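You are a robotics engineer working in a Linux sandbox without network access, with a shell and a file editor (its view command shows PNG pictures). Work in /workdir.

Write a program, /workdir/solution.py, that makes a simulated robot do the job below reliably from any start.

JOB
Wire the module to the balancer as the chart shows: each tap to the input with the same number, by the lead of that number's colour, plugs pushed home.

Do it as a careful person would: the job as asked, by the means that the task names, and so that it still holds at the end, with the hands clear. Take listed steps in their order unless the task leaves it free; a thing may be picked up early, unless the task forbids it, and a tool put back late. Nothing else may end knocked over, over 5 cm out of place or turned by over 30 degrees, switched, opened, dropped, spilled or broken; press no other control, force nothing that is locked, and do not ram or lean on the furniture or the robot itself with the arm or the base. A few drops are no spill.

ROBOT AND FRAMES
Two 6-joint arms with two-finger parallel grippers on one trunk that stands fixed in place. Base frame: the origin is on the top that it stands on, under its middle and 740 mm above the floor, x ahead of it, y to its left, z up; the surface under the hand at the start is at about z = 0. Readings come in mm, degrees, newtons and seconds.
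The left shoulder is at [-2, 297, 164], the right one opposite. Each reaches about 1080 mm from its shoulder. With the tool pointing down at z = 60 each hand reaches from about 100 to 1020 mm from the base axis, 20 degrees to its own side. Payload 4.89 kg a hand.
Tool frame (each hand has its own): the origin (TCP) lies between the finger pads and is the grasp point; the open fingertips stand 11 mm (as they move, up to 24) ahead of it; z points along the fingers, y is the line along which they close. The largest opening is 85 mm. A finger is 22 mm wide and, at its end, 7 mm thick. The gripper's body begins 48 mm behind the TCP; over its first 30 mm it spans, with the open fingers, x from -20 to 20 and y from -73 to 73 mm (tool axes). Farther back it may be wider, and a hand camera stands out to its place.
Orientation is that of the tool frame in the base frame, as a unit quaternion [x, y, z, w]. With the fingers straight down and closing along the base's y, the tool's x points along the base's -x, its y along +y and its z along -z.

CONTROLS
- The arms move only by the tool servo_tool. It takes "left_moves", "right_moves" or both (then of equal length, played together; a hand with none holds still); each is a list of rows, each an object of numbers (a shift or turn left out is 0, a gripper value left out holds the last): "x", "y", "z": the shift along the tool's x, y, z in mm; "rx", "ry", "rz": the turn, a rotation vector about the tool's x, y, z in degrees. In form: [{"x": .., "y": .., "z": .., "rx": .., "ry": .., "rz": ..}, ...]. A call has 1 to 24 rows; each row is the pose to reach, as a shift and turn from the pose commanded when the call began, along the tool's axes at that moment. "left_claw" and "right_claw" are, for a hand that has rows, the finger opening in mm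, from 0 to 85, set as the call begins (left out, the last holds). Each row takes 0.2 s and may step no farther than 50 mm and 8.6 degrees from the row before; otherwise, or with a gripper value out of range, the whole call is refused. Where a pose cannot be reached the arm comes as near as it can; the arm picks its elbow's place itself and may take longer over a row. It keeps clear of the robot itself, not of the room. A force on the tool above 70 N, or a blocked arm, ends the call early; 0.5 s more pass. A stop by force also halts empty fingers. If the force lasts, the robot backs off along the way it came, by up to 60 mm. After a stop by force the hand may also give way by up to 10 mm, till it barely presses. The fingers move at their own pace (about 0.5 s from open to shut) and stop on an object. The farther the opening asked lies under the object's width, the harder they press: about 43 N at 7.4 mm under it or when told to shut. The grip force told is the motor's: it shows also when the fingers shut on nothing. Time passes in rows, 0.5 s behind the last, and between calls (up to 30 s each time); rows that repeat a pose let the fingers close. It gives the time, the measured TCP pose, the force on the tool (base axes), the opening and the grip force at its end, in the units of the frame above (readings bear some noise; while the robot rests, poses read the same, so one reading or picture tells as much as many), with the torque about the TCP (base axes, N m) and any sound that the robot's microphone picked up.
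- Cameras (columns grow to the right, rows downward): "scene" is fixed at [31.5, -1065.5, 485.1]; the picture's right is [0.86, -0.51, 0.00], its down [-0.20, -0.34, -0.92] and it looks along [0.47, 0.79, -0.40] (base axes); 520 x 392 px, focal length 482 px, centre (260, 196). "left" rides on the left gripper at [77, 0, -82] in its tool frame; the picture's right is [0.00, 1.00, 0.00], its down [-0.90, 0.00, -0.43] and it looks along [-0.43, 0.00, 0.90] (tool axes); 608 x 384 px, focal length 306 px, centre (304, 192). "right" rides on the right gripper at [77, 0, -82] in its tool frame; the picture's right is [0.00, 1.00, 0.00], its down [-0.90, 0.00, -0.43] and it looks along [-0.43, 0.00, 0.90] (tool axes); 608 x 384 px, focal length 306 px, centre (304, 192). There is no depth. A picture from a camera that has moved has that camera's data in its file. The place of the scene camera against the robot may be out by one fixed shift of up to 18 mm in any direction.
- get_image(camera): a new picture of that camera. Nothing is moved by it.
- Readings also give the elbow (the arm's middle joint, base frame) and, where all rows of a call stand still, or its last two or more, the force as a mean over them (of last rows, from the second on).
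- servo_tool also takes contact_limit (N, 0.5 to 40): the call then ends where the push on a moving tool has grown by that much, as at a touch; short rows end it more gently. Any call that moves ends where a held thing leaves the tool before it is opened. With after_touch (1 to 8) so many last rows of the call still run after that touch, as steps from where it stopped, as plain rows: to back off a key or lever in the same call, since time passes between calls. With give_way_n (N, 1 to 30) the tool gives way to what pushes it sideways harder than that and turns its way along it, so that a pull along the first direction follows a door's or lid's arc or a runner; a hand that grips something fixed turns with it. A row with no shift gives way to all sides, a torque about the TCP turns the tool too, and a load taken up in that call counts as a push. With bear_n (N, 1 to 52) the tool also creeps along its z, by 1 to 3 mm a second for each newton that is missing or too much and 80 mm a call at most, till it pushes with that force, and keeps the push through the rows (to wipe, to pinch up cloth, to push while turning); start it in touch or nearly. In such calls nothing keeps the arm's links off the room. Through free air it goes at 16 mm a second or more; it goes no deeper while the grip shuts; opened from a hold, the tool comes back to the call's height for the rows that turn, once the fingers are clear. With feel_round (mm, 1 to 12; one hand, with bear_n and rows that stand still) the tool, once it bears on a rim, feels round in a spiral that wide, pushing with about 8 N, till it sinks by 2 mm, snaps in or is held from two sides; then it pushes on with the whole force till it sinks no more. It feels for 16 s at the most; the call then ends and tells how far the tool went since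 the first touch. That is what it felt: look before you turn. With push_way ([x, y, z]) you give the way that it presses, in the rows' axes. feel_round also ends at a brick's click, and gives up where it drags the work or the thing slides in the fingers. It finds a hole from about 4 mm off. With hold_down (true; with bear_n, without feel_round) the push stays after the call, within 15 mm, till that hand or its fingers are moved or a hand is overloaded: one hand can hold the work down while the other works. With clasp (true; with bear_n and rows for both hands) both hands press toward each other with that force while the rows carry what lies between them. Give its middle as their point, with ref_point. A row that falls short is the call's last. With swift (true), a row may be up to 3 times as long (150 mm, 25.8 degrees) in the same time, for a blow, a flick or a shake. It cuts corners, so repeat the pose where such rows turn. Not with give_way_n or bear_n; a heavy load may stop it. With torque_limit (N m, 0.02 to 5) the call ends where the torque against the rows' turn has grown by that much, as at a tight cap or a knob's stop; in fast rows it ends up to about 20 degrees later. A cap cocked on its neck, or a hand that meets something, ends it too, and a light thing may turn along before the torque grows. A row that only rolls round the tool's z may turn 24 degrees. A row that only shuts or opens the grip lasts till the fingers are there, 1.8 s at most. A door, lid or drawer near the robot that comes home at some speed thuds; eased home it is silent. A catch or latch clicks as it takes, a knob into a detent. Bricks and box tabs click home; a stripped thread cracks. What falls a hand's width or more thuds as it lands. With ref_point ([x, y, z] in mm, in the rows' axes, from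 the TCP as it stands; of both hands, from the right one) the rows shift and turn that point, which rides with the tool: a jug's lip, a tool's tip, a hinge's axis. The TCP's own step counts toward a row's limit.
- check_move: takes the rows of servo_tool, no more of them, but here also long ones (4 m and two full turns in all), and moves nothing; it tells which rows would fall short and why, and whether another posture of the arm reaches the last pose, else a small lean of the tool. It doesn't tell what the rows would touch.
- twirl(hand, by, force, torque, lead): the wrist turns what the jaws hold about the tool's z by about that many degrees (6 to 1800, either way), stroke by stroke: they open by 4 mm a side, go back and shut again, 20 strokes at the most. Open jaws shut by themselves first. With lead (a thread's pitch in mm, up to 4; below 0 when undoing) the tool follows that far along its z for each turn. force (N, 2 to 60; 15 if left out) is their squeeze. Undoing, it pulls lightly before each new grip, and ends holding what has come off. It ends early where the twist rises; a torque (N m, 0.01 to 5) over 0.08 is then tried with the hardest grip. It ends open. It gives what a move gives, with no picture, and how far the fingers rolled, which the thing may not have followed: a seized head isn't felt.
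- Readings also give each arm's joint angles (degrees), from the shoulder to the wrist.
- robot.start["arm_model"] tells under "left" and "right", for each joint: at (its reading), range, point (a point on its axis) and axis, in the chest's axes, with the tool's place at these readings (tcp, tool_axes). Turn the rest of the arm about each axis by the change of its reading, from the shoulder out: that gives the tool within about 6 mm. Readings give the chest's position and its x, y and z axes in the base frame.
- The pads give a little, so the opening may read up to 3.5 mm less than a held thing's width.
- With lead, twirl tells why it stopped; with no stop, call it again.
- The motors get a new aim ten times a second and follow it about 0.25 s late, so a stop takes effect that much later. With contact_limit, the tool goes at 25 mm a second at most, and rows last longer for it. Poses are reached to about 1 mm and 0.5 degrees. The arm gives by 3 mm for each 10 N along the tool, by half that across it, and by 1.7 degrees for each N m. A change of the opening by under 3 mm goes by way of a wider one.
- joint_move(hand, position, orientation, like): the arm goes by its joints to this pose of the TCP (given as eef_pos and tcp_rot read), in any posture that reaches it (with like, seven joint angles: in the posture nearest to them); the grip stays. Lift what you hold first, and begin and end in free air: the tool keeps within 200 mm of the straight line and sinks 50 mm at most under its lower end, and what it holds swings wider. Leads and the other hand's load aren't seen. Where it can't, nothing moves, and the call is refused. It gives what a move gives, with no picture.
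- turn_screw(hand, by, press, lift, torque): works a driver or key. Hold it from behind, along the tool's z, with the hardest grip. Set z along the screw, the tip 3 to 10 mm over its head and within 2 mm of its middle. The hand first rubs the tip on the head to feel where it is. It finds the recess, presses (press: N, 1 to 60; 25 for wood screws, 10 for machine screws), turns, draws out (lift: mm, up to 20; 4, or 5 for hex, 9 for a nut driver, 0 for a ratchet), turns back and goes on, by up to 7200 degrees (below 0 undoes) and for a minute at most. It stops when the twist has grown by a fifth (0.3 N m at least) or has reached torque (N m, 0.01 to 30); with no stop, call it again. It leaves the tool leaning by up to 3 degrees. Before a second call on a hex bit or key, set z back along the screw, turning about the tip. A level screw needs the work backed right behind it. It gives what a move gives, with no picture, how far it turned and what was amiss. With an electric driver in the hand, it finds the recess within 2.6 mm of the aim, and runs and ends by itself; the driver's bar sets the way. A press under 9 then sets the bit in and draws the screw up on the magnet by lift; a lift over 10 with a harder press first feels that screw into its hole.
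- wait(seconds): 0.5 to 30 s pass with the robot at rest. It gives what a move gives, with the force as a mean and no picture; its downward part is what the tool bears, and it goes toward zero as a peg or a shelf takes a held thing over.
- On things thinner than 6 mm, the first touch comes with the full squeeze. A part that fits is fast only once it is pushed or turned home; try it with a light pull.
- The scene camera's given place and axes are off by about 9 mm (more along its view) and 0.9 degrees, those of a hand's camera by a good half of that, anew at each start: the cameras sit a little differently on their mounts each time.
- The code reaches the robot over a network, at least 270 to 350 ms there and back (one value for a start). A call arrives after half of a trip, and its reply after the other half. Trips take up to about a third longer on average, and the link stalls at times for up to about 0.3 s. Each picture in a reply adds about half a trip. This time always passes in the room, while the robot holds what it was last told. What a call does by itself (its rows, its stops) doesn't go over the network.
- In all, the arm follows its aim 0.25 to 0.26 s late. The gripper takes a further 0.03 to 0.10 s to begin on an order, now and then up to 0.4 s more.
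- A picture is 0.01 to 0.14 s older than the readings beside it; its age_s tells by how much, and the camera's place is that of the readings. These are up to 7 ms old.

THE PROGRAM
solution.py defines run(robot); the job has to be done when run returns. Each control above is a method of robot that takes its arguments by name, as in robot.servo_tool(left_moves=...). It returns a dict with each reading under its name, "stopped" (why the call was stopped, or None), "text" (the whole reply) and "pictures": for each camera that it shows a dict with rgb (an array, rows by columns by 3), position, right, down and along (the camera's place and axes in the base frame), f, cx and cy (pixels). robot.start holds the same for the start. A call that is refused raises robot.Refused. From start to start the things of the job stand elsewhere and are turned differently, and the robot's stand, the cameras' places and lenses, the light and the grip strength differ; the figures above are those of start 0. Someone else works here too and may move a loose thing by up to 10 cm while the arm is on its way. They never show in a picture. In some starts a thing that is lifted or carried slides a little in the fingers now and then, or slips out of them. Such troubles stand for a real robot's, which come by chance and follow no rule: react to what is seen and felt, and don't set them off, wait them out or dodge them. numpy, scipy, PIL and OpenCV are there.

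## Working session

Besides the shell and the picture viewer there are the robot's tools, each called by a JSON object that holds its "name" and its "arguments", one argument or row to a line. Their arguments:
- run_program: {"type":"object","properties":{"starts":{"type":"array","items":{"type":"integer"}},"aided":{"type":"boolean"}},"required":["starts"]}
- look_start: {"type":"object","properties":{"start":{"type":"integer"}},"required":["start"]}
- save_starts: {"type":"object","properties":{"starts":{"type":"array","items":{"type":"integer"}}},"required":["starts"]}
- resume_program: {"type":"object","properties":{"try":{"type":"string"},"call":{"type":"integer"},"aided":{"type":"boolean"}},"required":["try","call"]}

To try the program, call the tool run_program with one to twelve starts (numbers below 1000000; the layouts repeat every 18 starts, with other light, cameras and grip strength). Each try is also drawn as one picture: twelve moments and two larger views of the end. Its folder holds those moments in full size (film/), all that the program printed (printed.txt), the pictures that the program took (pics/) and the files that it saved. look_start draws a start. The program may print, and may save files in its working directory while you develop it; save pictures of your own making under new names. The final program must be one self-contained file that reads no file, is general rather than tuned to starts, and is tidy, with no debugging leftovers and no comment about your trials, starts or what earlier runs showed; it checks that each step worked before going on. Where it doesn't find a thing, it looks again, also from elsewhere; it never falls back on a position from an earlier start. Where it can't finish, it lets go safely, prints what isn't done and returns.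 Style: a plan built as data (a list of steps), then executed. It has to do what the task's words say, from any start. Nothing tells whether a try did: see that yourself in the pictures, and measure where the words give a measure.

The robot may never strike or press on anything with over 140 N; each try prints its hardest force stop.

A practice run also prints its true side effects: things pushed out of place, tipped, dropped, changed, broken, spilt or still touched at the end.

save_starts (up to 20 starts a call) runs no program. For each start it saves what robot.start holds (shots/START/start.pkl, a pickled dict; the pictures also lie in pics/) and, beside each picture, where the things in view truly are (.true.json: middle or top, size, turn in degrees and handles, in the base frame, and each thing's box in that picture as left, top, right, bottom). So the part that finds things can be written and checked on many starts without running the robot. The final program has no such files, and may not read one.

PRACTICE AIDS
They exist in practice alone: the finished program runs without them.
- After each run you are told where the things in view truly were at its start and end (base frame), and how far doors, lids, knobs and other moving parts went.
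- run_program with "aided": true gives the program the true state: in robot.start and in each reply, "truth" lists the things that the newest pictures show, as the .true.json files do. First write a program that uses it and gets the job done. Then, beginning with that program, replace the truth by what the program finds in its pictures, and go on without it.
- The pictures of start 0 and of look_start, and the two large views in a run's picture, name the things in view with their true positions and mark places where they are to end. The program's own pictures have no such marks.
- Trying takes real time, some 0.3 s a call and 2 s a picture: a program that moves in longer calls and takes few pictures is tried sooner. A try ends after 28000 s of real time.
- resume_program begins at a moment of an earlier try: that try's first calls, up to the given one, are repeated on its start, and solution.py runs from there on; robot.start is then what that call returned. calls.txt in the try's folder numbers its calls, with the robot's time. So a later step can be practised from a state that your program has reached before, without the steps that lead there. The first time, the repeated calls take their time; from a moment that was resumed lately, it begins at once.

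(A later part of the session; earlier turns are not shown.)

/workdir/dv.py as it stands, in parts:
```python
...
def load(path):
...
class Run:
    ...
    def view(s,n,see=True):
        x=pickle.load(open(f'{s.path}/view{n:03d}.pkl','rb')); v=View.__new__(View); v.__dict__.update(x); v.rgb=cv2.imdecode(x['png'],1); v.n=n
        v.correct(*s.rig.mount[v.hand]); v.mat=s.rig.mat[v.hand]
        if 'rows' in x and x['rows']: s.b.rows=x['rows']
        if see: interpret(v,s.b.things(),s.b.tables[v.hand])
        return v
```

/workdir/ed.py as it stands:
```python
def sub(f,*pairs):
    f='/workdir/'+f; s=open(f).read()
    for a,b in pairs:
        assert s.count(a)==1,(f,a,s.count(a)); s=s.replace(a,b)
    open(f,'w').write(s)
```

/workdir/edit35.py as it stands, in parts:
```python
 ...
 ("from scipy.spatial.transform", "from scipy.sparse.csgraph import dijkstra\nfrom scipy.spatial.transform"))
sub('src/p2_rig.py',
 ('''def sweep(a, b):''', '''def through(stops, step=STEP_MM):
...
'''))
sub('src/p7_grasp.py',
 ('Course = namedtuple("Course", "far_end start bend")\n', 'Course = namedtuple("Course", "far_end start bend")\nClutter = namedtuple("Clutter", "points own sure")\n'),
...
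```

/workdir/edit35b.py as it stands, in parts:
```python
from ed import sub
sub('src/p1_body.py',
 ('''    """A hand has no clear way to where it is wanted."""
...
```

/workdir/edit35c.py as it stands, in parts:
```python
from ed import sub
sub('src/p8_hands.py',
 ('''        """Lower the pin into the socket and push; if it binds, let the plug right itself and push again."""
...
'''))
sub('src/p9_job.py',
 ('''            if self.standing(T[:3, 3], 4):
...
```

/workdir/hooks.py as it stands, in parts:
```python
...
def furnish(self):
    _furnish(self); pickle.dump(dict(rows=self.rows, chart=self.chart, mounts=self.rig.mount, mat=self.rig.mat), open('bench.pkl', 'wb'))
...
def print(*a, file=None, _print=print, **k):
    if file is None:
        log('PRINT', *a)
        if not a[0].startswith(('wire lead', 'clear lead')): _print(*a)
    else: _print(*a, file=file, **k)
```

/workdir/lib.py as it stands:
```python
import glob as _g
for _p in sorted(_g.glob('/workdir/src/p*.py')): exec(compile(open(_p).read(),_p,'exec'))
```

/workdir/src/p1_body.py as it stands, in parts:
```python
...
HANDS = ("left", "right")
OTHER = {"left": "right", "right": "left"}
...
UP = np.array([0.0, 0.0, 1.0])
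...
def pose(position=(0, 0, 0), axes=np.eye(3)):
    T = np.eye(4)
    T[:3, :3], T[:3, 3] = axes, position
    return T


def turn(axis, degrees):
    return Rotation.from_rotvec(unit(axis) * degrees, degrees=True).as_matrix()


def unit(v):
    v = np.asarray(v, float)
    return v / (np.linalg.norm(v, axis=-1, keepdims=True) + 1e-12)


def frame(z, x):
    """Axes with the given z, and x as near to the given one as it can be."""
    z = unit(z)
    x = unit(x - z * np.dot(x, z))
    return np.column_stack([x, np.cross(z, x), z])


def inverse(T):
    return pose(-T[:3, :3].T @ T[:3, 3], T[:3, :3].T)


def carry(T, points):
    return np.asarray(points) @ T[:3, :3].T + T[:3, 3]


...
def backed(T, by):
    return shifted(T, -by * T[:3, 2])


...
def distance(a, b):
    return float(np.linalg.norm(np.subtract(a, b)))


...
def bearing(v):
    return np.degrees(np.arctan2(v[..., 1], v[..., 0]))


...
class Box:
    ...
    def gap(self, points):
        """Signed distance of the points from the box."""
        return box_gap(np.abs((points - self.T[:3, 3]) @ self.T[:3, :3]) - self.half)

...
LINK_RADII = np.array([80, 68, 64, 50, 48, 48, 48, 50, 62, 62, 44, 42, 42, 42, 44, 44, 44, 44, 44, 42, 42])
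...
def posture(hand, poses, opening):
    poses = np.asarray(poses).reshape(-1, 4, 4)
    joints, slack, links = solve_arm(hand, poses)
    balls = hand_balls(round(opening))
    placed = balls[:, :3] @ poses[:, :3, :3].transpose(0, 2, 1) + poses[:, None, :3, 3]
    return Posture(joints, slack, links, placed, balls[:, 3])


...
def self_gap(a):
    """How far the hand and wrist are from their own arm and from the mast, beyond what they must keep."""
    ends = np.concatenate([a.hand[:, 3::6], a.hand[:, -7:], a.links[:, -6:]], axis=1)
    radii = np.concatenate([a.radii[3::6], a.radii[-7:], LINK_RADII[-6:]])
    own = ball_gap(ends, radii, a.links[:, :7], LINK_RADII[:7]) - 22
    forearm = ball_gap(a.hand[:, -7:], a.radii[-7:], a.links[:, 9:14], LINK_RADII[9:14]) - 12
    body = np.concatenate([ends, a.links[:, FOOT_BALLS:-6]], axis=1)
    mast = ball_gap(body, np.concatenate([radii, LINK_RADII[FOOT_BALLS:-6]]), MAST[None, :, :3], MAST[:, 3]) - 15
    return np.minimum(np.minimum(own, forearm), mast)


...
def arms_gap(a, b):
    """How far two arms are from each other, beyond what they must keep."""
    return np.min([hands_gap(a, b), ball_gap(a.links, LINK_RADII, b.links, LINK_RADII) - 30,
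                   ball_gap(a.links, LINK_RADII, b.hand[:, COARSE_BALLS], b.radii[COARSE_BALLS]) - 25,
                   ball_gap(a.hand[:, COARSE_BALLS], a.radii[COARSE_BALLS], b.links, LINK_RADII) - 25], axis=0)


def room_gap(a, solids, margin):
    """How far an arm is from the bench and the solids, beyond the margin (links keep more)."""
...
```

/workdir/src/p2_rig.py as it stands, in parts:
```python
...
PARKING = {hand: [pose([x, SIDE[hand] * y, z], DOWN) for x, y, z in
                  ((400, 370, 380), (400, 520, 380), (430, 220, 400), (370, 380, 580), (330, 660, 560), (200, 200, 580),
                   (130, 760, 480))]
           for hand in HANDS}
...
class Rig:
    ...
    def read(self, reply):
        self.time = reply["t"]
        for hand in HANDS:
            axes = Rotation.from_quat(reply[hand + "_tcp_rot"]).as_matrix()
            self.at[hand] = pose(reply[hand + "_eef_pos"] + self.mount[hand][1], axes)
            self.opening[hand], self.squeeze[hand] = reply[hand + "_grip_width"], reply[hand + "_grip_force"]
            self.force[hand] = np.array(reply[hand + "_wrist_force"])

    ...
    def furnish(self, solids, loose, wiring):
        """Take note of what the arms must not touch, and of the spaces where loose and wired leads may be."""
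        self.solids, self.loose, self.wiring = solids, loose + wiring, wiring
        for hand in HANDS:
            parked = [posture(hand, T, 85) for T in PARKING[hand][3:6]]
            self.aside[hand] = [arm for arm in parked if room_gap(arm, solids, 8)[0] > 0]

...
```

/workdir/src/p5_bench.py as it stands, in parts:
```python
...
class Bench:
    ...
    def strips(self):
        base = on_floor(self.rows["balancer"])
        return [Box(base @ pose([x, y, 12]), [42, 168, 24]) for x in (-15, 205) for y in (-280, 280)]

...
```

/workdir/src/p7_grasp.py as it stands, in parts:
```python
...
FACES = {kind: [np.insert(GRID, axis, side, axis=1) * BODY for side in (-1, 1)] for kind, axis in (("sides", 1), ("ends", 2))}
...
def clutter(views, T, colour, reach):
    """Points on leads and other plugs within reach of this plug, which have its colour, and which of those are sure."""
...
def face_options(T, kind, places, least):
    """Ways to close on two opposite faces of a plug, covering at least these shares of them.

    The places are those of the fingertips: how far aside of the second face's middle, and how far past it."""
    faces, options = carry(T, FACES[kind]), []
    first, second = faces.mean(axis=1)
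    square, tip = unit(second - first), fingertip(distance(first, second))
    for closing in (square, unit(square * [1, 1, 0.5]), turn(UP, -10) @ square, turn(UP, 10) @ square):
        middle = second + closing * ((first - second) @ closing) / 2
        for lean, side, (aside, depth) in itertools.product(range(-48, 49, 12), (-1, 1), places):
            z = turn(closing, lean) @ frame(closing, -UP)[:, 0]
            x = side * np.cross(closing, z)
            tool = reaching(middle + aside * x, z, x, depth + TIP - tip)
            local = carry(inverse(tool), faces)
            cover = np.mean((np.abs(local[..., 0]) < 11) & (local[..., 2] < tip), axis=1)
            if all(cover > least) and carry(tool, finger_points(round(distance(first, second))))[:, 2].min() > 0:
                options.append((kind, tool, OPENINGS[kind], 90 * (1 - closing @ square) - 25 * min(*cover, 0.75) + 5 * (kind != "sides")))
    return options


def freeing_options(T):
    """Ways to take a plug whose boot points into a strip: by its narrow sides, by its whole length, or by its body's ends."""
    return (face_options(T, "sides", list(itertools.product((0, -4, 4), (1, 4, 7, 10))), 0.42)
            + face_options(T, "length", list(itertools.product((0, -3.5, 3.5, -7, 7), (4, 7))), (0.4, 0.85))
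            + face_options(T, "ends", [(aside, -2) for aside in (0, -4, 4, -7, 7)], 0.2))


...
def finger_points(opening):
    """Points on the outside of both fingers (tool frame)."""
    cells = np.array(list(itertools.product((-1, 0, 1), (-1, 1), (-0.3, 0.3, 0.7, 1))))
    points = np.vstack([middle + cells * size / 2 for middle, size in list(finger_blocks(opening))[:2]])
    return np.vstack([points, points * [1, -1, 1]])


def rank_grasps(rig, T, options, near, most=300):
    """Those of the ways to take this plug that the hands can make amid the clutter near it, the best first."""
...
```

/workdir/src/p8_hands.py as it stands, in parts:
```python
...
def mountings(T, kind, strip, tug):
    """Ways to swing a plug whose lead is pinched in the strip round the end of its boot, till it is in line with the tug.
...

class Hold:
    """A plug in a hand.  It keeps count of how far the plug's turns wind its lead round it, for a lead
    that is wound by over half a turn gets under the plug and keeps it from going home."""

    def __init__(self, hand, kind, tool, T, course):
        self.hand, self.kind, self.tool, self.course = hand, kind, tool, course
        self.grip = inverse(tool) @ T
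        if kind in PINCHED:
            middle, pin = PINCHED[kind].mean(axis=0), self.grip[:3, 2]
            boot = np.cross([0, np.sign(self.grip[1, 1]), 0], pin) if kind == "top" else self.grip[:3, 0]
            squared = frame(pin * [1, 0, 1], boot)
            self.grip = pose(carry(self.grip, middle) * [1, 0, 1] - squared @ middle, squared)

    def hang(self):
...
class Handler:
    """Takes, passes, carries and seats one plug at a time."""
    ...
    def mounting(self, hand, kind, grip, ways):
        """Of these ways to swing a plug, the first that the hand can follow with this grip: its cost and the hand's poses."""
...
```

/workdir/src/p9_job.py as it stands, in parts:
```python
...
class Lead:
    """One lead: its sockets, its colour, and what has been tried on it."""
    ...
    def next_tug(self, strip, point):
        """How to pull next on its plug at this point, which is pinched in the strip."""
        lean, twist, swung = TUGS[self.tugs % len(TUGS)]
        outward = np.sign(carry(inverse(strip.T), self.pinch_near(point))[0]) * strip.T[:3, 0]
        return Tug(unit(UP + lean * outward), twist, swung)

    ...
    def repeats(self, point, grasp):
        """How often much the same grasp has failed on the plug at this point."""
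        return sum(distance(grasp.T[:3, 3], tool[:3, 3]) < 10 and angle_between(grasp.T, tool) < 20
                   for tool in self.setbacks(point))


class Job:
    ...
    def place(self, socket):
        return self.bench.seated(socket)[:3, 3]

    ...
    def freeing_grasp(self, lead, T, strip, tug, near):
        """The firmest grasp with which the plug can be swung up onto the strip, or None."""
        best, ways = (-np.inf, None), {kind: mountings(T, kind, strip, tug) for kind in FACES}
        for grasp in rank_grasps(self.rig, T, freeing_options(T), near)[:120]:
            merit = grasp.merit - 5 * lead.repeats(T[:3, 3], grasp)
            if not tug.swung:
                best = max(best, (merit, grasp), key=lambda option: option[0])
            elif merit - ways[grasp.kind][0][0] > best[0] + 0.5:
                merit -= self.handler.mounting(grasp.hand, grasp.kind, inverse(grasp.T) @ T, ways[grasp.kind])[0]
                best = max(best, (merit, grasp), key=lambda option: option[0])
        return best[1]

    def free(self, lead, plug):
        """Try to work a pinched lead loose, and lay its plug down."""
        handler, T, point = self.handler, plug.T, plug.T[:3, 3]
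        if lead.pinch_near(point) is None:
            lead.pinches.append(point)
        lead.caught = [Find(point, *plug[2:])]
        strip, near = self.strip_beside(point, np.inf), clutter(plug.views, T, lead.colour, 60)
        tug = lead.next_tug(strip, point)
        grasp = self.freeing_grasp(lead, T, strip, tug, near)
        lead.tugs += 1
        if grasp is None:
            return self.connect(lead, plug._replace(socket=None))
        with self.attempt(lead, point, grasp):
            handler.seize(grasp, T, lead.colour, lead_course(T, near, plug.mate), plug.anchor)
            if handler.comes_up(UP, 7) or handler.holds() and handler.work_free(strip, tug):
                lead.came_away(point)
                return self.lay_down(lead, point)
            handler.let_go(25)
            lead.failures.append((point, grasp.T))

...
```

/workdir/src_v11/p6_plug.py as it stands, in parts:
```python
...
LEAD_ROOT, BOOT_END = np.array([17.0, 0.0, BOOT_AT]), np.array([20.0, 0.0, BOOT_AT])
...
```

```bash
cd /workdir && python3 - <<'E'
from ed import sub
sub('src/p1_body.py', ("    radii = np.concatenate([a.radii[3::6], a.radii[-7:], LINK_RADII[-6:]])\n", "    radii = np.concatenate([a.radii[3::6] + 24, a.radii[-7:] + [24, 24, 0, 0, 0, 0, 0], LINK_RADII[-6:]])\n"))
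sub('src/p8_hands.py', ('''class Hold:
''', '''def squared(T, strip):
    """The pose of a pinched plug once it is swung round the end of its boot till that points squarely into the strip."""
    root, askew = carry(T, BOOT_END), (bearing(T[:3, 0]) - bearing(strip.T[:3, 0]) + 90) % 180 - 90
    return pose(root, turn(UP, -askew)) @ pose(-root) @ T


class Hold:
'''), ('''            squared = frame(pin * [1, 0, 1], boot)
            self.grip = pose(carry(self.grip, middle) * [1, 0, 1] - squared @ middle, squared)
''', '''            axes = frame(pin * [1, 0, 1], boot)
            self.grip = pose(carry(self.grip, middle) * [1, 0, 1] - axes @ middle, axes)
'''))
E
cat > t59.py <<'E'
from dv import *
import time
from collections import Counter
np.set_printoptions(precision=1, suppress=True, linewidth=200)
def job_for(r):
    j=Job.__new__(Job); j.rig=r.rig; j.bench=r.b; j.handler=Handler(r.rig,r.b); return j
for run,n,col in (('034_start59',233,'white'),('034_start56',308,'yellow'),('034_start56',342,'yellow'),('034_start57',297,'yellow'),('034_start57',286,'yellow')):
    r=Run(run); f=[f for f in r.fits if f['what']=='fit' and n in f['views']][-1]; T=f['T']; views=[r.view(k) for k in f['views']]
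    near=clutter(views,T,col,60); strip=min(r.b.strips(),key=lambda s:s.gap(T[:3,3])); j=job_for(r); lead=Lead(7,col); lead.pinches=[T[:3,3]]
    print(run,n,carry(inverse(strip.T),T[:3,3]),'pin',T[:3,2],'boot',T[:3,0])
    for name,U in (('as is',T),('squared',squared(T,strip))):
      for more in (0,1):
        r.b.furnish()
        if more:
            for h in HANDS: r.rig.aside[h].append(posture(h,PARKING[h][6],85))
        o=freeing_options(U); G=rank_grasps(r.rig,U,o,near); t=time.time()
        g=j.freeing_grasp(lead,U,strip,lead.next_tug(strip,T[:3,3]),near)
        print('  ',name,more,dict(Counter(x[0] for x in o)),dict(Counter((g.kind,g.hand[0]) for g in G)), g and (g.kind,g.hand,round(g.merit,1),j.handler.mounting(g.hand,g.kind,inverse(g.T)@U,mountings(U,g.kind,strip,lead.next_tug(strip,T[:3,3])))[0].__round__(1)),round(time.time()-t))
E
python3 t59.py
```

```text
034_start59 233 [-30.7 -29.9   4.3] pin [ 0. -0.  1.] boot [ 0.9 -0.5 -0.1]
   as is 0 {'sides': 764} {} None 1
   as is 1 {'sides': 764} {} None 1
   squared 0 {'sides': 764} {('sides', 'l'): 85, ('sides', 'r'): 4} ('sides', 'left', np.float64(22.5), np.float64(1.2)) 2
   squared 1 {'sides': 764} {('sides', 'l'): 129, ('sides', 'r'): 4} ('sides', 'left', np.float64(22.5), np.float64(1.2)) 2
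034_start56 308 [-32.    8.6   2.6] pin [ 0.2 -1.  -0.2] boot [1.  0.2 0.2]
   as is 0 {'length': 94, 'ends': 272} {} None 1
   as is 1 {'length': 94, 'ends': 272} {} None 1
   squared 0 {'length': 94, 'ends': 272} {('length', 'r'): 2, ('ends', 'r'): 2} ('length', 'right', np.float64(13.6), np.float64(2.6)) 1
   squared 1 {'length': 94, 'ends': 272} {('length', 'r'): 2, ('ends', 'r'): 2} ('length', 'right', np.float64(13.6), np.float64(2.6)) 1
034_start56 342 [-31.8   7.9   2.8] pin [ 0.2 -0.9 -0.4] boot [1.  0.2 0.1]
   as is 0 {'sides': 84, 'ends': 218} {} None 1
   as is 1 {'sides': 84, 'ends': 218} {} None 1
   squared 0 {'sides': 84, 'ends': 218} {('ends', 'r'): 2} ('ends', 'right', np.float64(3.1), np.float64(2.4)) 1
   squared 1 {'sides': 84, 'ends': 218} {('ends', 'r'): 2} ('ends', 'right', np.float64(3.1), np.float64(2.4)) 1
034_start57 297 [-39.1  14.5  10.6] pin [ 0.5 -0.8 -0.2] boot [ 0.8  0.5 -0.1]
   as is 0 {'sides': 766, 'length': 560, 'ends': 284} {('ends', 'r'): 6, ('ends', 'l'): 16} ('ends', 'left', np.float64(3.3), np.float64(0.0)) 1
   as is 1 {'sides': 766, 'length': 560, 'ends': 284} {('ends', 'r'): 6, ('ends', 'l'): 16} ('ends', 'left', np.float64(3.3), np.float64(0.0)) 1
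   squared 0 {'sides': 766, 'length': 560, 'ends': 284} {('length', 'r'): 23, ('length', 'l'): 164, ('ends', 'r'): 33, ('ends', 'l'): 130} ('length', 'left', np.float64(16.5), np.float64(0.0)) 3
   squared 1 {'sides': 766, 'length': 560, 'ends': 284} {('length', 'r'): 23, ('length', 'l'): 241, ('ends', 'r'): 33, ('ends', 'l'): 207} ('length', 'left', np.float64(16.5), np.float64(0.0)) 4
034_start57 286 [-39.5  26.9  10.3] pin [ 0.  -1.   0.3] boot [ 1.  -0.1 -0.2]
   as is 0 {'sides': 726, 'length': 506, 'ends': 190} {('length', 'r'): 162, ('length', 'l'): 226, ('ends', 'r'): 88, ('ends', 'l'): 121} ('length', 'right', np.float64(18.4), np.float64(1.0)) 3
   as is 1 {'sides': 726, 'length': 506, 'ends': 190} {('length', 'r'): 162, ('length', 'l'): 296, ('ends', 'r'): 88, ('ends', 'l'): 144} ('length', 'right', np.float64(18.4), np.float64(1.0)) 3
   squared 0 {'sides': 726, 'length': 506, 'ends': 190} {('length', 'r'): 150, ('length', 'l'): 215, ('ends', 'r'): 92, ('ends', 'l'): 131} ('length', 'right', np.float64(18.4), np.float64(1.0)) 3
   squared 1 {'sides': 726, 'length': 506, 'ends': 190} {('length', 'r'): 150, ('length', 'l'): 298, ('ends', 'r'): 92, ('ends', 'l'): 156} ('length', 'right', np.float64(18.4), np.float64(1.0)) 5
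```

```bash
cd /workdir && python3 - <<'E'
from ed import sub
sub('src/p7_grasp.py', ("    for closing in (square, unit(square * [1, 1, 0.5]), turn(UP, -10) @ square, turn(UP, 10) @ square):\n",
 "    for closing in [square] + [turn(axis, by) @ square for axis in (UP, np.cross(UP, square)) for by in (-11, 11)]:\n"),
 ('''def freeing_options(T):
    """Ways to take a plug whose boot points into a strip: by its narrow sides, by its whole length, or by its body's ends."""
    return (face_options(T, "sides", list(itertools.product((0, -4, 4), (1, 4, 7, 10))), 0.42)
            + face_options(T, "length", list(itertools.product((0, -3.5, 3.5, -7, 7), (4, 7))), (0.4, 0.85))
            + face_options(T, "ends", [(aside, -2) for aside in (0, -4, 4, -7, 7)], 0.2))
''', '''def freeing_options(T, off=0.0):
    """Ways to take a plug whose boot points into a strip: by its narrow sides, by its whole length, or by its body's ends.

    If it lies some way off from this pose, then only by its sides, for that grip turns it into place."""
    sides = face_options(T, "sides", list(itertools.product((0, -4, 4), (1, 4, 7, 10))), 0.42)
    if off:
        return [(kind, tool, opening + round(2 * off), cost + 0.2 * off) for kind, tool, opening, cost in sides]
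    return (sides + face_options(T, "length", list(itertools.product((0, -3.5, 3.5, -7, 7), (4, 7))), (0.4, 0.85))
            + face_options(T, "ends", [(aside, -2) for aside in (0, -4, 4, -7, 7)], 0.2))
'''))
sub('src/p2_rig.py', ("for T in PARKING[hand][3:6]]", "for T in PARKING[hand][3:]]"))
sub('src/p9_job.py', ('''        """The firmest grasp with which the plug can be swung up onto the strip, or None."""
        best, ways = (-np.inf, None), {kind: mountings(T, kind, strip, tug) for kind in FACES}
        for grasp in rank_grasps(self.rig, T, freeing_options(T), near)[:120]:
            merit = grasp.merit - 5 * lead.repeats(T[:3, 3], grasp)
            if not tug.swung:
                best = max(best, (merit, grasp), key=lambda option: option[0])
            elif merit - ways[grasp.kind][0][0] > best[0] + 0.5:
                merit -= self.handler.mounting(grasp.hand, grasp.kind, inverse(grasp.T) @ T, ways[grasp.kind])[0]
                best = max(best, (merit, grasp), key=lambda option: option[0])
        return best[1]
''', '''        """The firmest grasp with which the plug can be swung up onto the strip, or None, and the plug's pose in it."""
        best, square = (-np.inf, None, T), squared(T, strip)
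        for held, off in ((T, 0), (square, distance(T[:3, 3], square[:3, 3]) + 1)):
            ways = {kind: mountings(held, kind, strip, tug) for kind in FACES}
            for grasp in rank_grasps(self.rig, held, freeing_options(held, off), near)[:120]:
                merit = grasp.merit - 3 * lead.repeats(T[:3, 3], grasp)
                if tug.swung and merit - ways[grasp.kind][0][0] > best[0] + 0.5:
                    merit -= self.handler.mounting(grasp.hand, grasp.kind, inverse(grasp.T) @ held, ways[grasp.kind])[0]
                elif tug.swung:
                    continue
                best = max(best, (merit, grasp, held), key=lambda option: option[0])
        return best[1:]
'''), ("        grasp = self.freeing_grasp(lead, T, strip, tug, near)\n", "        grasp, T = self.freeing_grasp(lead, T, strip, tug, near)\n"))
s=open('t59.py').read(); s=s[:s.index("    for name,U in")]+'''    G=rank_grasps(r.rig,T,freeing_options(T),near); t=time.time(); tug=lead.next_tug(strip,T[:3,3])
    g,U=j.freeing_grasp(lead,T,strip,tug,near)
    print('  ',dict(Counter((g.kind,g.hand[0]) for g in G)), g and (g.kind,g.hand,round(g.merit,1),g.opening,g.T[:3,2],j.handler.mounting(g.hand,g.kind,inverse(g.T)@U,mountings(U,g.kind,strip,tug))[0].__round__(1)),round(time.time()-t))
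'''
open('t59.py','w').write(s.replace("('034_start57',297","('034_start56',347,'yellow'),('034_start57',297"))
E
python3 t59.py
```

```text
034_start59 233 [-30.7 -29.9   4.3] pin [ 0. -0.  1.] boot [ 0.9 -0.5 -0.1]
   {} ('sides', 'left', np.float64(20.3), 49, array([-0.,  0., -1.]), np.float64(1.2)) 3
034_start56 308 [-32.    8.6   2.6] pin [ 0.2 -1.  -0.2] boot [1.  0.2 0.2]
   {} None 1
034_start56 342 [-31.8   7.9   2.8] pin [ 0.2 -0.9 -0.4] boot [1.  0.2 0.1]
   {} None 1
034_start56 347 [-31.9   8.4   2.6] pin [ 0.2 -0.9 -0.4] boot [1.  0.2 0.1]
   {} None 1
034_start57 297 [-39.1  14.5  10.6] pin [ 0.5 -0.8 -0.2] boot [ 0.8  0.5 -0.1]
   {('ends', 'r'): 6, ('ends', 'l'): 22} ('ends', 'left', np.float64(3.2), 40, array([ 0.4,  0.2, -0.9]), np.float64(0.0)) 2
034_start57 286 [-39.5  26.9  10.3] pin [ 0.  -1.   0.3] boot [ 1.  -0.1 -0.2]
   {('length', 'r'): 168, ('length', 'l'): 296, ('ends', 'r'): 126, ('ends', 'l'): 190} ('length', 'right', np.float64(18.4), 58, array([ 0. , -0.3, -1. ]), np.float64(1.0)) 5
```

```bash
cd /workdir && cat > t60.py <<'E'
from dv import *
np.set_printoptions(precision=0, suppress=True, linewidth=200)
r=Run('034_start56'); f=[f for f in r.fits if f['what']=='fit' and 308 in f['views']][-1]; T=f['T']; rig=r.rig
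things=[s for s in rig.solids if s.gap(T[:3,3])<200]
O=[o for o in freeing_options(T) if min(t.gap(carry(o[1],finger_points(o[2]))).min() for t in things)>0.8 and o[1][2,2]<-0.6]
print(len(O), r.b.rows)
for h in HANDS:
    R=[]
    for kind,tool,op,cost in O:
        P=np.array([backed(tool,b) for b in (0,25,60)]); own=posture(h,P,op)
        g=[room_gap(own,rig.solids,-1).min(),self_gap(own).min(),np.max([arms_gap(own,a) for a in rig.aside[OTHER[h]]],axis=0).min(),own.slack.min()]
        R.append((min(g),kind,np.array(g),tool[:3,2]*10,tool[:3,0]*10,own.joints[0]))
    for x in sorted(R,key=lambda x:-x[0])[:5]: print(h,*x[1:])
E
python3 t60.py
```

```text
46 {'module': array([ 452., -207.,    0.]), 'balancer': array([ 276., -200.,   -0.])}
left ends [   3.   30.   16. -120.] [ -0.   2. -10.] [-10.  -2.   0.] [72. 81.  0. 69. 92. 83.]
left ends [   3.   30.   40. -120.] [ -0.   2. -10.] [10.  2. -0.] [ 72.  81.   0.  69.  92. -97.]
left ends [   4.   11.    3. -120.] [  2.   2. -10.] [-10.  -1.  -2.] [ 75.  82.   0.  70. 103.  86.]
left ends [   4.   11.   14. -120.] [  2.   2. -10.] [10.  1.  2.] [ 75.  82.   0.  70. 103. -94.]
left ends [   6.  -18.  -23. -120.] [ 4.  3. -9.] [-9. -1. -4.] [ 78.  83.   0.  71. 114.  89.]
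right ends [  3. -29. 216. -22.] [ -0.   2. -10.] [-10.  -2.   0.] [-73. -44. 160. 104.  89. -85.]
right ends [  2. -33. 211. -26.] [ -0.   2. -10.] [-10.  -0.   0.] [-75. -46. 161. 103.  87. -76.]
right ends [  3. -35. 216. -22.] [ -0.   2. -10.] [10.  2. -0.] [-73. -44. 160. 104.  89.  95.]
right ends [  5. -37. 209. -28.] [ -0.   2. -10.] [-10.  -0.   0.] [-76. -47. 161. 102.  87. -77.]
right ends [  2. -37. 211. -26.] [ -0.   2. -10.] [10.  0. -0.] [-75. -46. 161. 103.  87. 104.]
```

```bash
cd /workdir && python3 - <<'E'
from ed import sub
sub('src/p7_grasp.py', ("[(aside, -2) for aside in (0, -4, 4, -7, 7)], 0.2))", "[(aside, -2) for aside in (0, -4, 4, -7, 7, -10, 10)], 0.16))"),
("list(itertools.product((0, -3.5, 3.5, -7, 7), (4, 7))), (0.4, 0.85))", "list(itertools.product((0, -3.5, 3.5, -7, 7, -9, 9), (4, 7))), (0.3, 0.7))"))
E
python3 t59.py; python3 t60.py; python3 -c "
import pickle; s=pickle.load(open('/workdir/shots/2/start.pkl','rb')); print([ (j['range']) for j in s['arm_model']['right']['joints']] if 'joints' in s['arm_model']['right'] else str(s['arm_model']['right'])[:600])"; grep -E "fit|seize" runs/032_start2/log.txt runs/030_start2/log.txt | cut -c1-170 | head -16
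```

```text
034_start59 233 [-30.7 -29.9   4.3] pin [ 0. -0.  1.] boot [ 0.9 -0.5 -0.1]
   {} ('sides', 'left', np.float64(20.3), 49, array([-0.,  0., -1.]), np.float64(1.2)) 2
034_start56 308 [-32.    8.6   2.6] pin [ 0.2 -1.  -0.2] boot [1.  0.2 0.2]
   {('ends', 'r'): 4} ('ends', 'right', np.float64(2.6), 40, array([-0.2,  0.2, -1. ]), np.float64(2.6)) 1
034_start56 342 [-31.8   7.9   2.8] pin [ 0.2 -0.9 -0.4] boot [1.  0.2 0.1]
   {('ends', 'r'): 2} ('ends', 'right', np.float64(1.0), 40, array([-0.2,  0.4, -0.9]), np.float64(2.4)) 1
034_start56 347 [-31.9   8.4   2.6] pin [ 0.2 -0.9 -0.4] boot [1.  0.2 0.1]
   {('ends', 'r'): 2} ('ends', 'right', np.float64(1.6), 40, array([-0.2,  0.4, -0.9]), np.float64(2.4)) 1
034_start57 297 [-39.1  14.5  10.6] pin [ 0.5 -0.8 -0.2] boot [ 0.8  0.5 -0.1]
   {('ends', 'r'): 18, ('ends', 'l'): 44} ('ends', 'left', np.float64(3.2), 40, array([ 0.4,  0.2, -0.9]), np.float64(0.0)) 2
034_start57 286 [-39.5  26.9  10.3] pin [ 0.  -1.   0.3] boot [ 1.  -0.1 -0.2]
   {('length', 'r'): 186, ('length', 'l'): 296, ('ends', 'r'): 156, ('ends', 'l'): 244} ('length', 'right', np.float64(18.4), 58, array([ 0. , -0.3, -1. ]), np.float64(1.0)) 4
76 {'module': array([ 452., -207.,    0.]), 'balancer': array([ 276., -200.,   -0.])}
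left length [   3.   25.   10. -120.] [ -0.   2. -10.] [-10.  -0.  -0.] [72. 82.  0. 70. 94. 73.]
left length [   3.   25.   39. -120.] [ -0.   2. -10.] [10.  0.  0.] [  72.   82.    0.   70.   94. -107.]
left ends [   3.   47.   31. -120.] [ -2.   2. -10.] [-10.  -2.   2.] [69. 81.  0. 67. 80. 80.]
left ends [   3.   47.   47. -120.] [ -2.   2. -10.] [10.  2. -2.] [  69.   81.    0.   67.   80. -100.]
left ends [   3.   30.   16. -120.] [ -0.   2. -10.] [-10.  -2.   0.] [72. 81.  0. 69. 92. 83.]
right ends [  5.  10. 259.  20.] [ -2.   2. -10.] [-10.  -0.   2.] [-60. -29. 156. 110.  94. -61.]
right ends [  5.  10. 259.  20.] [ -2.   2. -10.] [10.  0. -2.] [-60. -29. 156. 110.  94. 119.]
right ends [  3.  14. 261.  21.] [ -2.   2. -10.] [-10.  -2.   2.] [-57. -28. 156. 112.  97. -68.]
right ends [  3.  14. 261.  21.] [ -2.   2. -10.] [10.  2. -2.] [-57. -28. 156. 112.  97. 112.]
right ends [  3.   6. 255. -22.] [ -2.  -0. -10.] [-10.  -2.   2.] [-50. -35. 160. 118. 100. -61.]
{'at': [-68.26, 7.61, 0.0, 84.38, 92.13, 89.94, -68.24], 'range': [[-170.0, 170.0], [-95.0, 112.0], [0.0, 0.0], [2.0, 164.0], [-66.0, 273.0], [-170.0, 170.0], [-175.0, 175.0]], 'point': [[60.0, -420.0, 0.0], [188.2, -368.9, 0.0], [188.2, -368.9, 0.0], [87.3, -469.7, 421.3], [232.4, -833.6, 407.7], [350.4, -786.5, 407.7], [387.6, -879.6, 308.0]], 'axis': [[0.0, 0.0, 1.0], [0.9289, 0.3704, 0.0], [0.0, 0.0, 0.0], [0.9289, 0.3704, 0.0], [-0.9289, -0.3704, 0.0], [-0.3704, 0.9289, -0.0026], [0.0019, -0.0021, -1.0]], 'slides': [False, False, False, False, False, False, False], 'tcp': [387.9, -879.9, 
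runs/032_start2/log.txt:67#40   fit yellow [16, 17, 18] [ 228.6 -470.4    9.4] q 0.89 lead 0.04 pin z 0.14 boot z 0.23 root -6.1
runs/032_start2/log.txt:67#40 seize ends left merit 9.19 open 40 slant 7.9 wound 2 -8 anchor None
runs/032_start2/log.txt:120#66   fit yellow [21, 22, 23] [ 229.3 -471.2   25.9] q 0.72 lead 0.02 pin z 0.1 boot z -0.39 root -3.92
runs/032_start2/log.txt:124#68   fit yellow [21, 22, 23, 24] [ 229.1 -471.4   26. ] q 0.74 lead 0.03 pin z 0.1 boot z -0.43 root -4.49
runs/032_start2/log.txt:124#68 seize length left merit 20.79 open 58 slant 13.33 wound 3 35 anchor None
runs/032_start2/log.txt:181#96   fit yellow [28, 29, 30] [ 234.4 -473.6   34.8] q 0.74 lead 0.07 pin z 0.1 boot z -0.72 root -0.7
runs/032_start2/log.txt:181#96 seize length right merit 22.89 open 58 slant 24.6 wound 20 61 anchor None
runs/032_start2/log.txt:229#120   fit yellow [34, 35, 36] [ 235.7 -472.3   36.4] q 0.76 lead 0.08 pin z 0.1 boot z -0.82 root -0.86
runs/032_start2/log.txt:229#120 seize length right merit 22.88 open 58 slant 24.6 wound 15 75 anchor None
runs/032_start2/log.txt:276#147   fit yellow [40, 41, 42] [ 236.8 -465.3   37.3] q 0.67 lead 0.05 pin z 0.38 boot z -0.89 root 1.33
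runs/032_start2/log.txt:276#147 seize sides right merit 22.65 open 26 slant 28.0 wound -21 133 anchor None
runs/032_start2/log.txt:325#173   fit yellow [46, 47, 48] [ 247.8 -456.8   39. ] q 0.7 lead 0.03 pin z 0.41 boot z -0.81 root 4.45
runs/032_start2/log.txt:348#183   fit yellow [51, 52, 53] [ 538.1 -467.7    5.5] q 0.72 lead 0.05 pin z 0.03 boot z 0.0 root 53.13
runs/032_start2/log.txt:348#183 seize pin right merit 2.62 open 17 slant 0.0 wound -15 -163 anchor None
runs/032_start2/log.txt:399#207   fit yellow [56, 57, 58] [ 603.6 -504.     9.5] q 0.75 lead 0.1 pin z 0.04 boot z 0.55 root 85.63
runs/032_start2/log.txt:399#207 seize pin right merit 2.32 open 17 slant 0.0 wound -1 -5 anchor None
```

```bash
cd /workdir && ls && wc -l src/*.py && cat hooks.py && grep -n "JOINT_HIGH\|JOINT_LOW" src/*.py
```

```text
ba0.py
ba1.py
build.py
calib0.pkl
cur
cv.py
cw.py
dv.py
e1.py
e10.py
e11.py
e12.py
e13.py
e2.py
e3.py
e4.py
e5.py
e6.py
e7.py
e8.py
e9.py
ed.py
edit35.py
edit35b.py
edit35c.py
exp_base.py
fake.py
fits.pkl
hooks.py
hv.py
kin0.py
layouts.pkl
lg.py
lib.py
mont.py
pics
rect.py
runs
shots
sl.sh
snagposes.pkl
snags.pkl
solution.py
src
src_v1
src_v10
src_v11
src_v2
src_v3
src_v4
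src_v5
src_v6
src_v7
src_v8
src_v9
start0
t1.py
t10.py
t11.py
t12.py
t13.py
t2.py
t20.py
t21.py
t22.py
t23.py
t24.py
t25.py
t26.py
t27.py
t28.py
t3.py
t30.py
t31.py
t32.py
t33.py
t34.py
t35.py
t36.py
t37.py
t38.py
t39.py
t4.py
t40.py
t41.py
t42.py
t43.py
t44.py
t45.py
t46.py
t4b.py
t5.py
t50.py
t51.py
t52.py
t53.py
t54.py
t55.py
t56.py
t57.py
t58.py
t59.py
t6.py
t60.py
t7.py
t8.py
t9.py
v
vs.py
vv.py
   291 src/p1_body.py
   278 src/p2_rig.py
   174 src/p3_view.py
   107 src/p4_paint.py
   328 src/p5_bench.py
   181 src/p6_plug.py
   208 src/p7_grasp.py
   478 src/p8_hands.py
   441 src/p9_job.py
  2486 total


import pickle, time, sys, re
LIMIT = 4300
np.set_printoptions(precision=1, suppress=True, linewidth=200)
LOG = open('log.txt', 'w', buffering=1); STATE = dict(t=0, truth=[], n=0, calls=0, tag='')
def log(*a): print(f"{STATE['t']:.0f}#{STATE['calls']}", *[round(float(x), 2) if isinstance(x, (float, np.floating)) else x for x in a], file=LOG)
def pack(v, tag):
    d = {k: x for k, x in v.__dict__.items() if k not in ('shares', 'known_depth', 'faces', 'rgb')}; d['png'] = cv2.imencode('.png', v.rgb)[1]; d['tag'] = tag; return d
class Spy:
    def __init__(s, robot): s.robot, s.start, s.Refused = robot, robot.start, robot.Refused
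    def __getattr__(s, name):
        def call(**k):
            r = getattr(s.robot, name)(**k); STATE['calls'] += 1; STATE['t'] = r.get('t', STATE['t']); STATE['snaps'] = STATE.get('snaps', 0) + sum(l.count('snap') for l in r['text'].split('\n') if l.startswith('heard'))
            if r.get('truth'): STATE['truth'] = r['truth']
            if STATE['t'] > LIMIT: raise TimeoutError
            extra = [l[:230] for l in r['text'].split('\n') if l and not l.startswith(('t:', 'left_', 'right_', 'chest', 'stops so', 'hardest', 'left joints', 'right joints'))]
            if 'out of reach' in r['text']:
                with open('reach.pkl', 'ab') as f: pickle.dump(dict(t=STATE['t'], text=extra, at={h: pose(r[h + '_eef_pos'], Rotation.from_quat(r[h + '_tcp_rot']).as_matrix()) for h in HANDS}, w={h: r[h + '_grip_width'] for h in HANDS}), f)
            if name != 'get_image' and extra:
                h = 'left' if 'left_moves' in k else 'right'
                log('   .', h[0], np.array(r[h + '_eef_pos']), 'F', r[h + '_wrist_force'], 'w', r[h + '_grip_width'], *[e.replace('the force on the tool changed by as much as was asked', 'LIMIT').split('; the commanded')[0] for e in extra])
            return r
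        return call
def true_near(T, colour):
    c = carry(T, [0, 0, 9]); tr = STATE['truth']; tr = tr if isinstance(tr, list) else tr.get('things', [])
    P = [np.array(x['centre']) for x in tr if x['name'].startswith(colour + ' plug')]
    P = [p - c for p in P if distance(p, c) < 25]
    return ('true-est', P[0]) if P else ()
_look = Bench.look
def look(self, hand, T=None):
    v = _look(self, hand, T); v.n = STATE['n']; STATE['n'] += 1
    with open(f'view{v.n:03d}.pkl', 'wb') as f: pickle.dump(dict(pack(v, STATE['tag']), rows=dict(self.rows), t=STATE['t']), f)
    return v
Bench.look = look
_fit_held = fit_held
def fit_held(views, colour, tool, grip, kind):
    g, q = _fit_held(views, colour, tool, grip, kind)
    log('  held', colour, kind, [v.n for v in views], 'q', q, 'tip moved', carry(g, [0, 0, 34]) - carry(grip, [0, 0, 34]), 'deg', angle_between(g, grip), *true_near(tool @ g, colour))
    with open('fits.pkl', 'ab') as f: pickle.dump(dict(what='held', views=[v.n for v in views], colour=colour, tool=tool, grip=grip, kind=kind, T=tool @ g, q=q), f)
    return g, q
_fit_plug = fit_plug
def fit_plug(views, colour, point, things, strips, holes):
    fit = _fit_plug(views, colour, point, things, strips, holes)
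    log('  fit', colour, [v.n for v in views], fit.T[:3, 3], 'q', fit.quality, 'lead', fit.lead, 'pin z', fit.T[2, 2], 'boot z', fit.T[2, 0], 'root', min(s.gap(carry(fit.T, LEAD_ROOT)) for s in strips), *true_near(fit.T, colour))
    with open('fits.pkl', 'ab') as f: pickle.dump(dict(what='fit', views=[v.n for v in views], colour=colour, point=point, T=fit.T, q=fit.quality), f)
    return fit
_furnish = Bench.furnish
def furnish(self):
    _furnish(self); pickle.dump(dict(rows=self.rows, chart=self.chart, mounts=self.rig.mount, mat=self.rig.mat), open('bench.pkl', 'wb'))
Bench.furnish = furnish
def traced(cls, name, show=lambda *a: ()):
    f = getattr(cls, name)
    def g(self, *a):
        STATE['tag'] = name; log(name, *show(self, *a))
        try: return f(self, *a)
        except Trouble as t: log('  TROUBLE in', name, ':', t); raise
    setattr(cls, name, g)
traced(Job, 'locate', lambda s, l: ('=====', l.colour, [k.box for k in s.open_sockets(l)], 'stuck', l.stuck, 'pinches', len(l.pinches), 'redo', len(l.redo))); traced(Job, 'connect', lambda s, l, p: (l.colour, p.socket)); traced(Job, 'free', lambda s, l, p: (l.colour, 'tug', l.tugs)); traced(Job, 'clear', lambda s, n, m: ('=====', n)); traced(Job, 'make_room', lambda s, k: (k,)); traced(Job, 'seated_plug', lambda s, k: (k,)); traced(Rig, 'unhook')
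traced(Job, 'study', lambda s, l, p: (p,))
traced(Handler, 'seize', lambda s, g, T, c, co, a, st=None: (g.kind, g.hand, 'merit', g.merit, 'open', g.opening, 'slant', np.degrees(np.arccos(-g.T[2, 2])), 'wound', int(co.bend), int(wrapped(heading(T) - co.start)), 'anchor', a))
traced(Handler, 'lift'); traced(Handler, 'work_free', lambda s, k, w: (carry(inverse(k.T), carry(s.plug(), BOOT_END)), w.way, w.twist, w.swung, s.rig.opening[s.hold.hand], 'F', s.rig.force[s.hold.hand]))
traced(Handler, 'receive', lambda s, k, g: (s.plug()[:3, 3],)); traced(Handler, 'tow', lambda s, p, side: (p,)); traced(Bench, 'find_module_again')
_shut = Handler.shut
def shut(self, hand, kind): r = _shut(self, hand, kind); r or log('  shut', hand, kind, self.rig.opening[hand], 'view', self.bench.look(hand).n); return r
_claw = Rig.claw
def claw(self, hand, to):
    r = _claw(self, hand, to)
    if to == 14: log('  light', r, self.squeeze[hand])
    return r
Rig.claw = claw
Handler.shut = shut
_follow = Bench.keep_to_rings
def follow_module(self, views):
    old = self.rows['module'].copy(); r = _follow(self, views); d = (self.rows['module'] - old) * [1, 1, 57.3]
    if not r or np.abs(d).max() > 1: log('  module', r, d)
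    return r
Bench.keep_to_rings = follow_module
_label = Bench.label_seen
def label_seen(self, view):
    r = _label(self, view); log('  label', view.n, None if r is None else (r - self.rows['module']) * [1, 1, 57.3]); return r
Bench.label_seen = label_seen
_travel = Rig.travel
def travel(self, hand, goal, claw=None):
    try: return _travel(self, hand, goal, claw)
    except NoWay:
        if hand in self.loads or self.loads:
            log('  noway', hand, goal[:3, 3], 'from', self.aim[hand][:3, 3])
            with open('noway.pkl', 'ab') as f: pickle.dump(dict(t=STATE['t'], hand=hand, goal=goal, claw=claw, aim=dict(self.aim), opening=dict(self.opening), loads={h: tuple(l) for h, l in self.loads.items()}), f)
        raise
Rig.travel = travel
traced(Handler, 'hand_over'); traced(Handler, 'insert', lambda s, k: (k,)); traced(Handler, 'put_down', lambda s, p, o: (p,)); traced(Handler, 'give_up')
_press = Handler.press
def press(self, k): r = _press(self, k); log('press', k, r, 'HIGH' if r > HOME_WITHIN else 'MISSING' if r < -3.5 else ''); return r
Handler.press = press
_push = Handler.push_in
def push_in(self, home): n = STATE['snaps']; r = _push(self, home); log('  pushed', self.height(home), 'snap', STATE['snaps'] - n, 'F', self.rig.force[self.hold.hand][2], 'boot', int(heading(home)), 'winding', int(self.hold.winding(self.rig.at[self.hold.hand])[0]), 'view', self.bench.look(self.hold.hand).n if self.height(home) > HOME_WITHIN else ''); return r
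_gauge = Handler.gauge
def gauge(self, k, home, sw): g = self.hold.grip; r = _gauge(self, k, home, sw); log('  gauge', r, (self.hold.grip - g)[2, 3], 'sweep', sw); return r
_choose = Job.choose
def choose(self, lead, plug): r = _choose(self, lead, plug); log('  choice', [v.n for v in plug.views], r.merit, r.grasp and r.grasp.kind, r.direct); return r
Job.choose = choose
Handler.gauge = gauge
_up = Handler.comes_up
def comes_up(self, w, f): r = _up(self, w, f); log('  comes up', r, 'w', self.rig.opening[self.hold.hand]); return r
Handler.comes_up = comes_up
Handler.push_in = push_in
_run = run
def run(robot):
    try: _run(Spy(robot))
    except TimeoutError: print('dev time limit')
    finally: import resource; log('cpu', time.process_time(), 'MB', resource.getrusage(0).ru_maxrss // 1000)
def print(*a, file=None, _print=print, **k):
    if file is None:
        log('PRINT', *a)
        if not a[0].startswith(('wire lead', 'clear lead')): _print(*a)
    else: _print(*a, file=file, **k)
src/p1_body.py:141:JOINT_LOW = np.array([-165, -90, 12, -60, 14, -172])
src/p1_body.py:142:JOINT_HIGH = np.array([98, 105, 158, 265, 166, 172])
src/p1_body.py:168:    slack = np.minimum(radius - WRIST_ASIDE - 25, 10 * np.minimum(q - JOINT_LOW, JOINT_HIGH - q).min(axis=1))
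```

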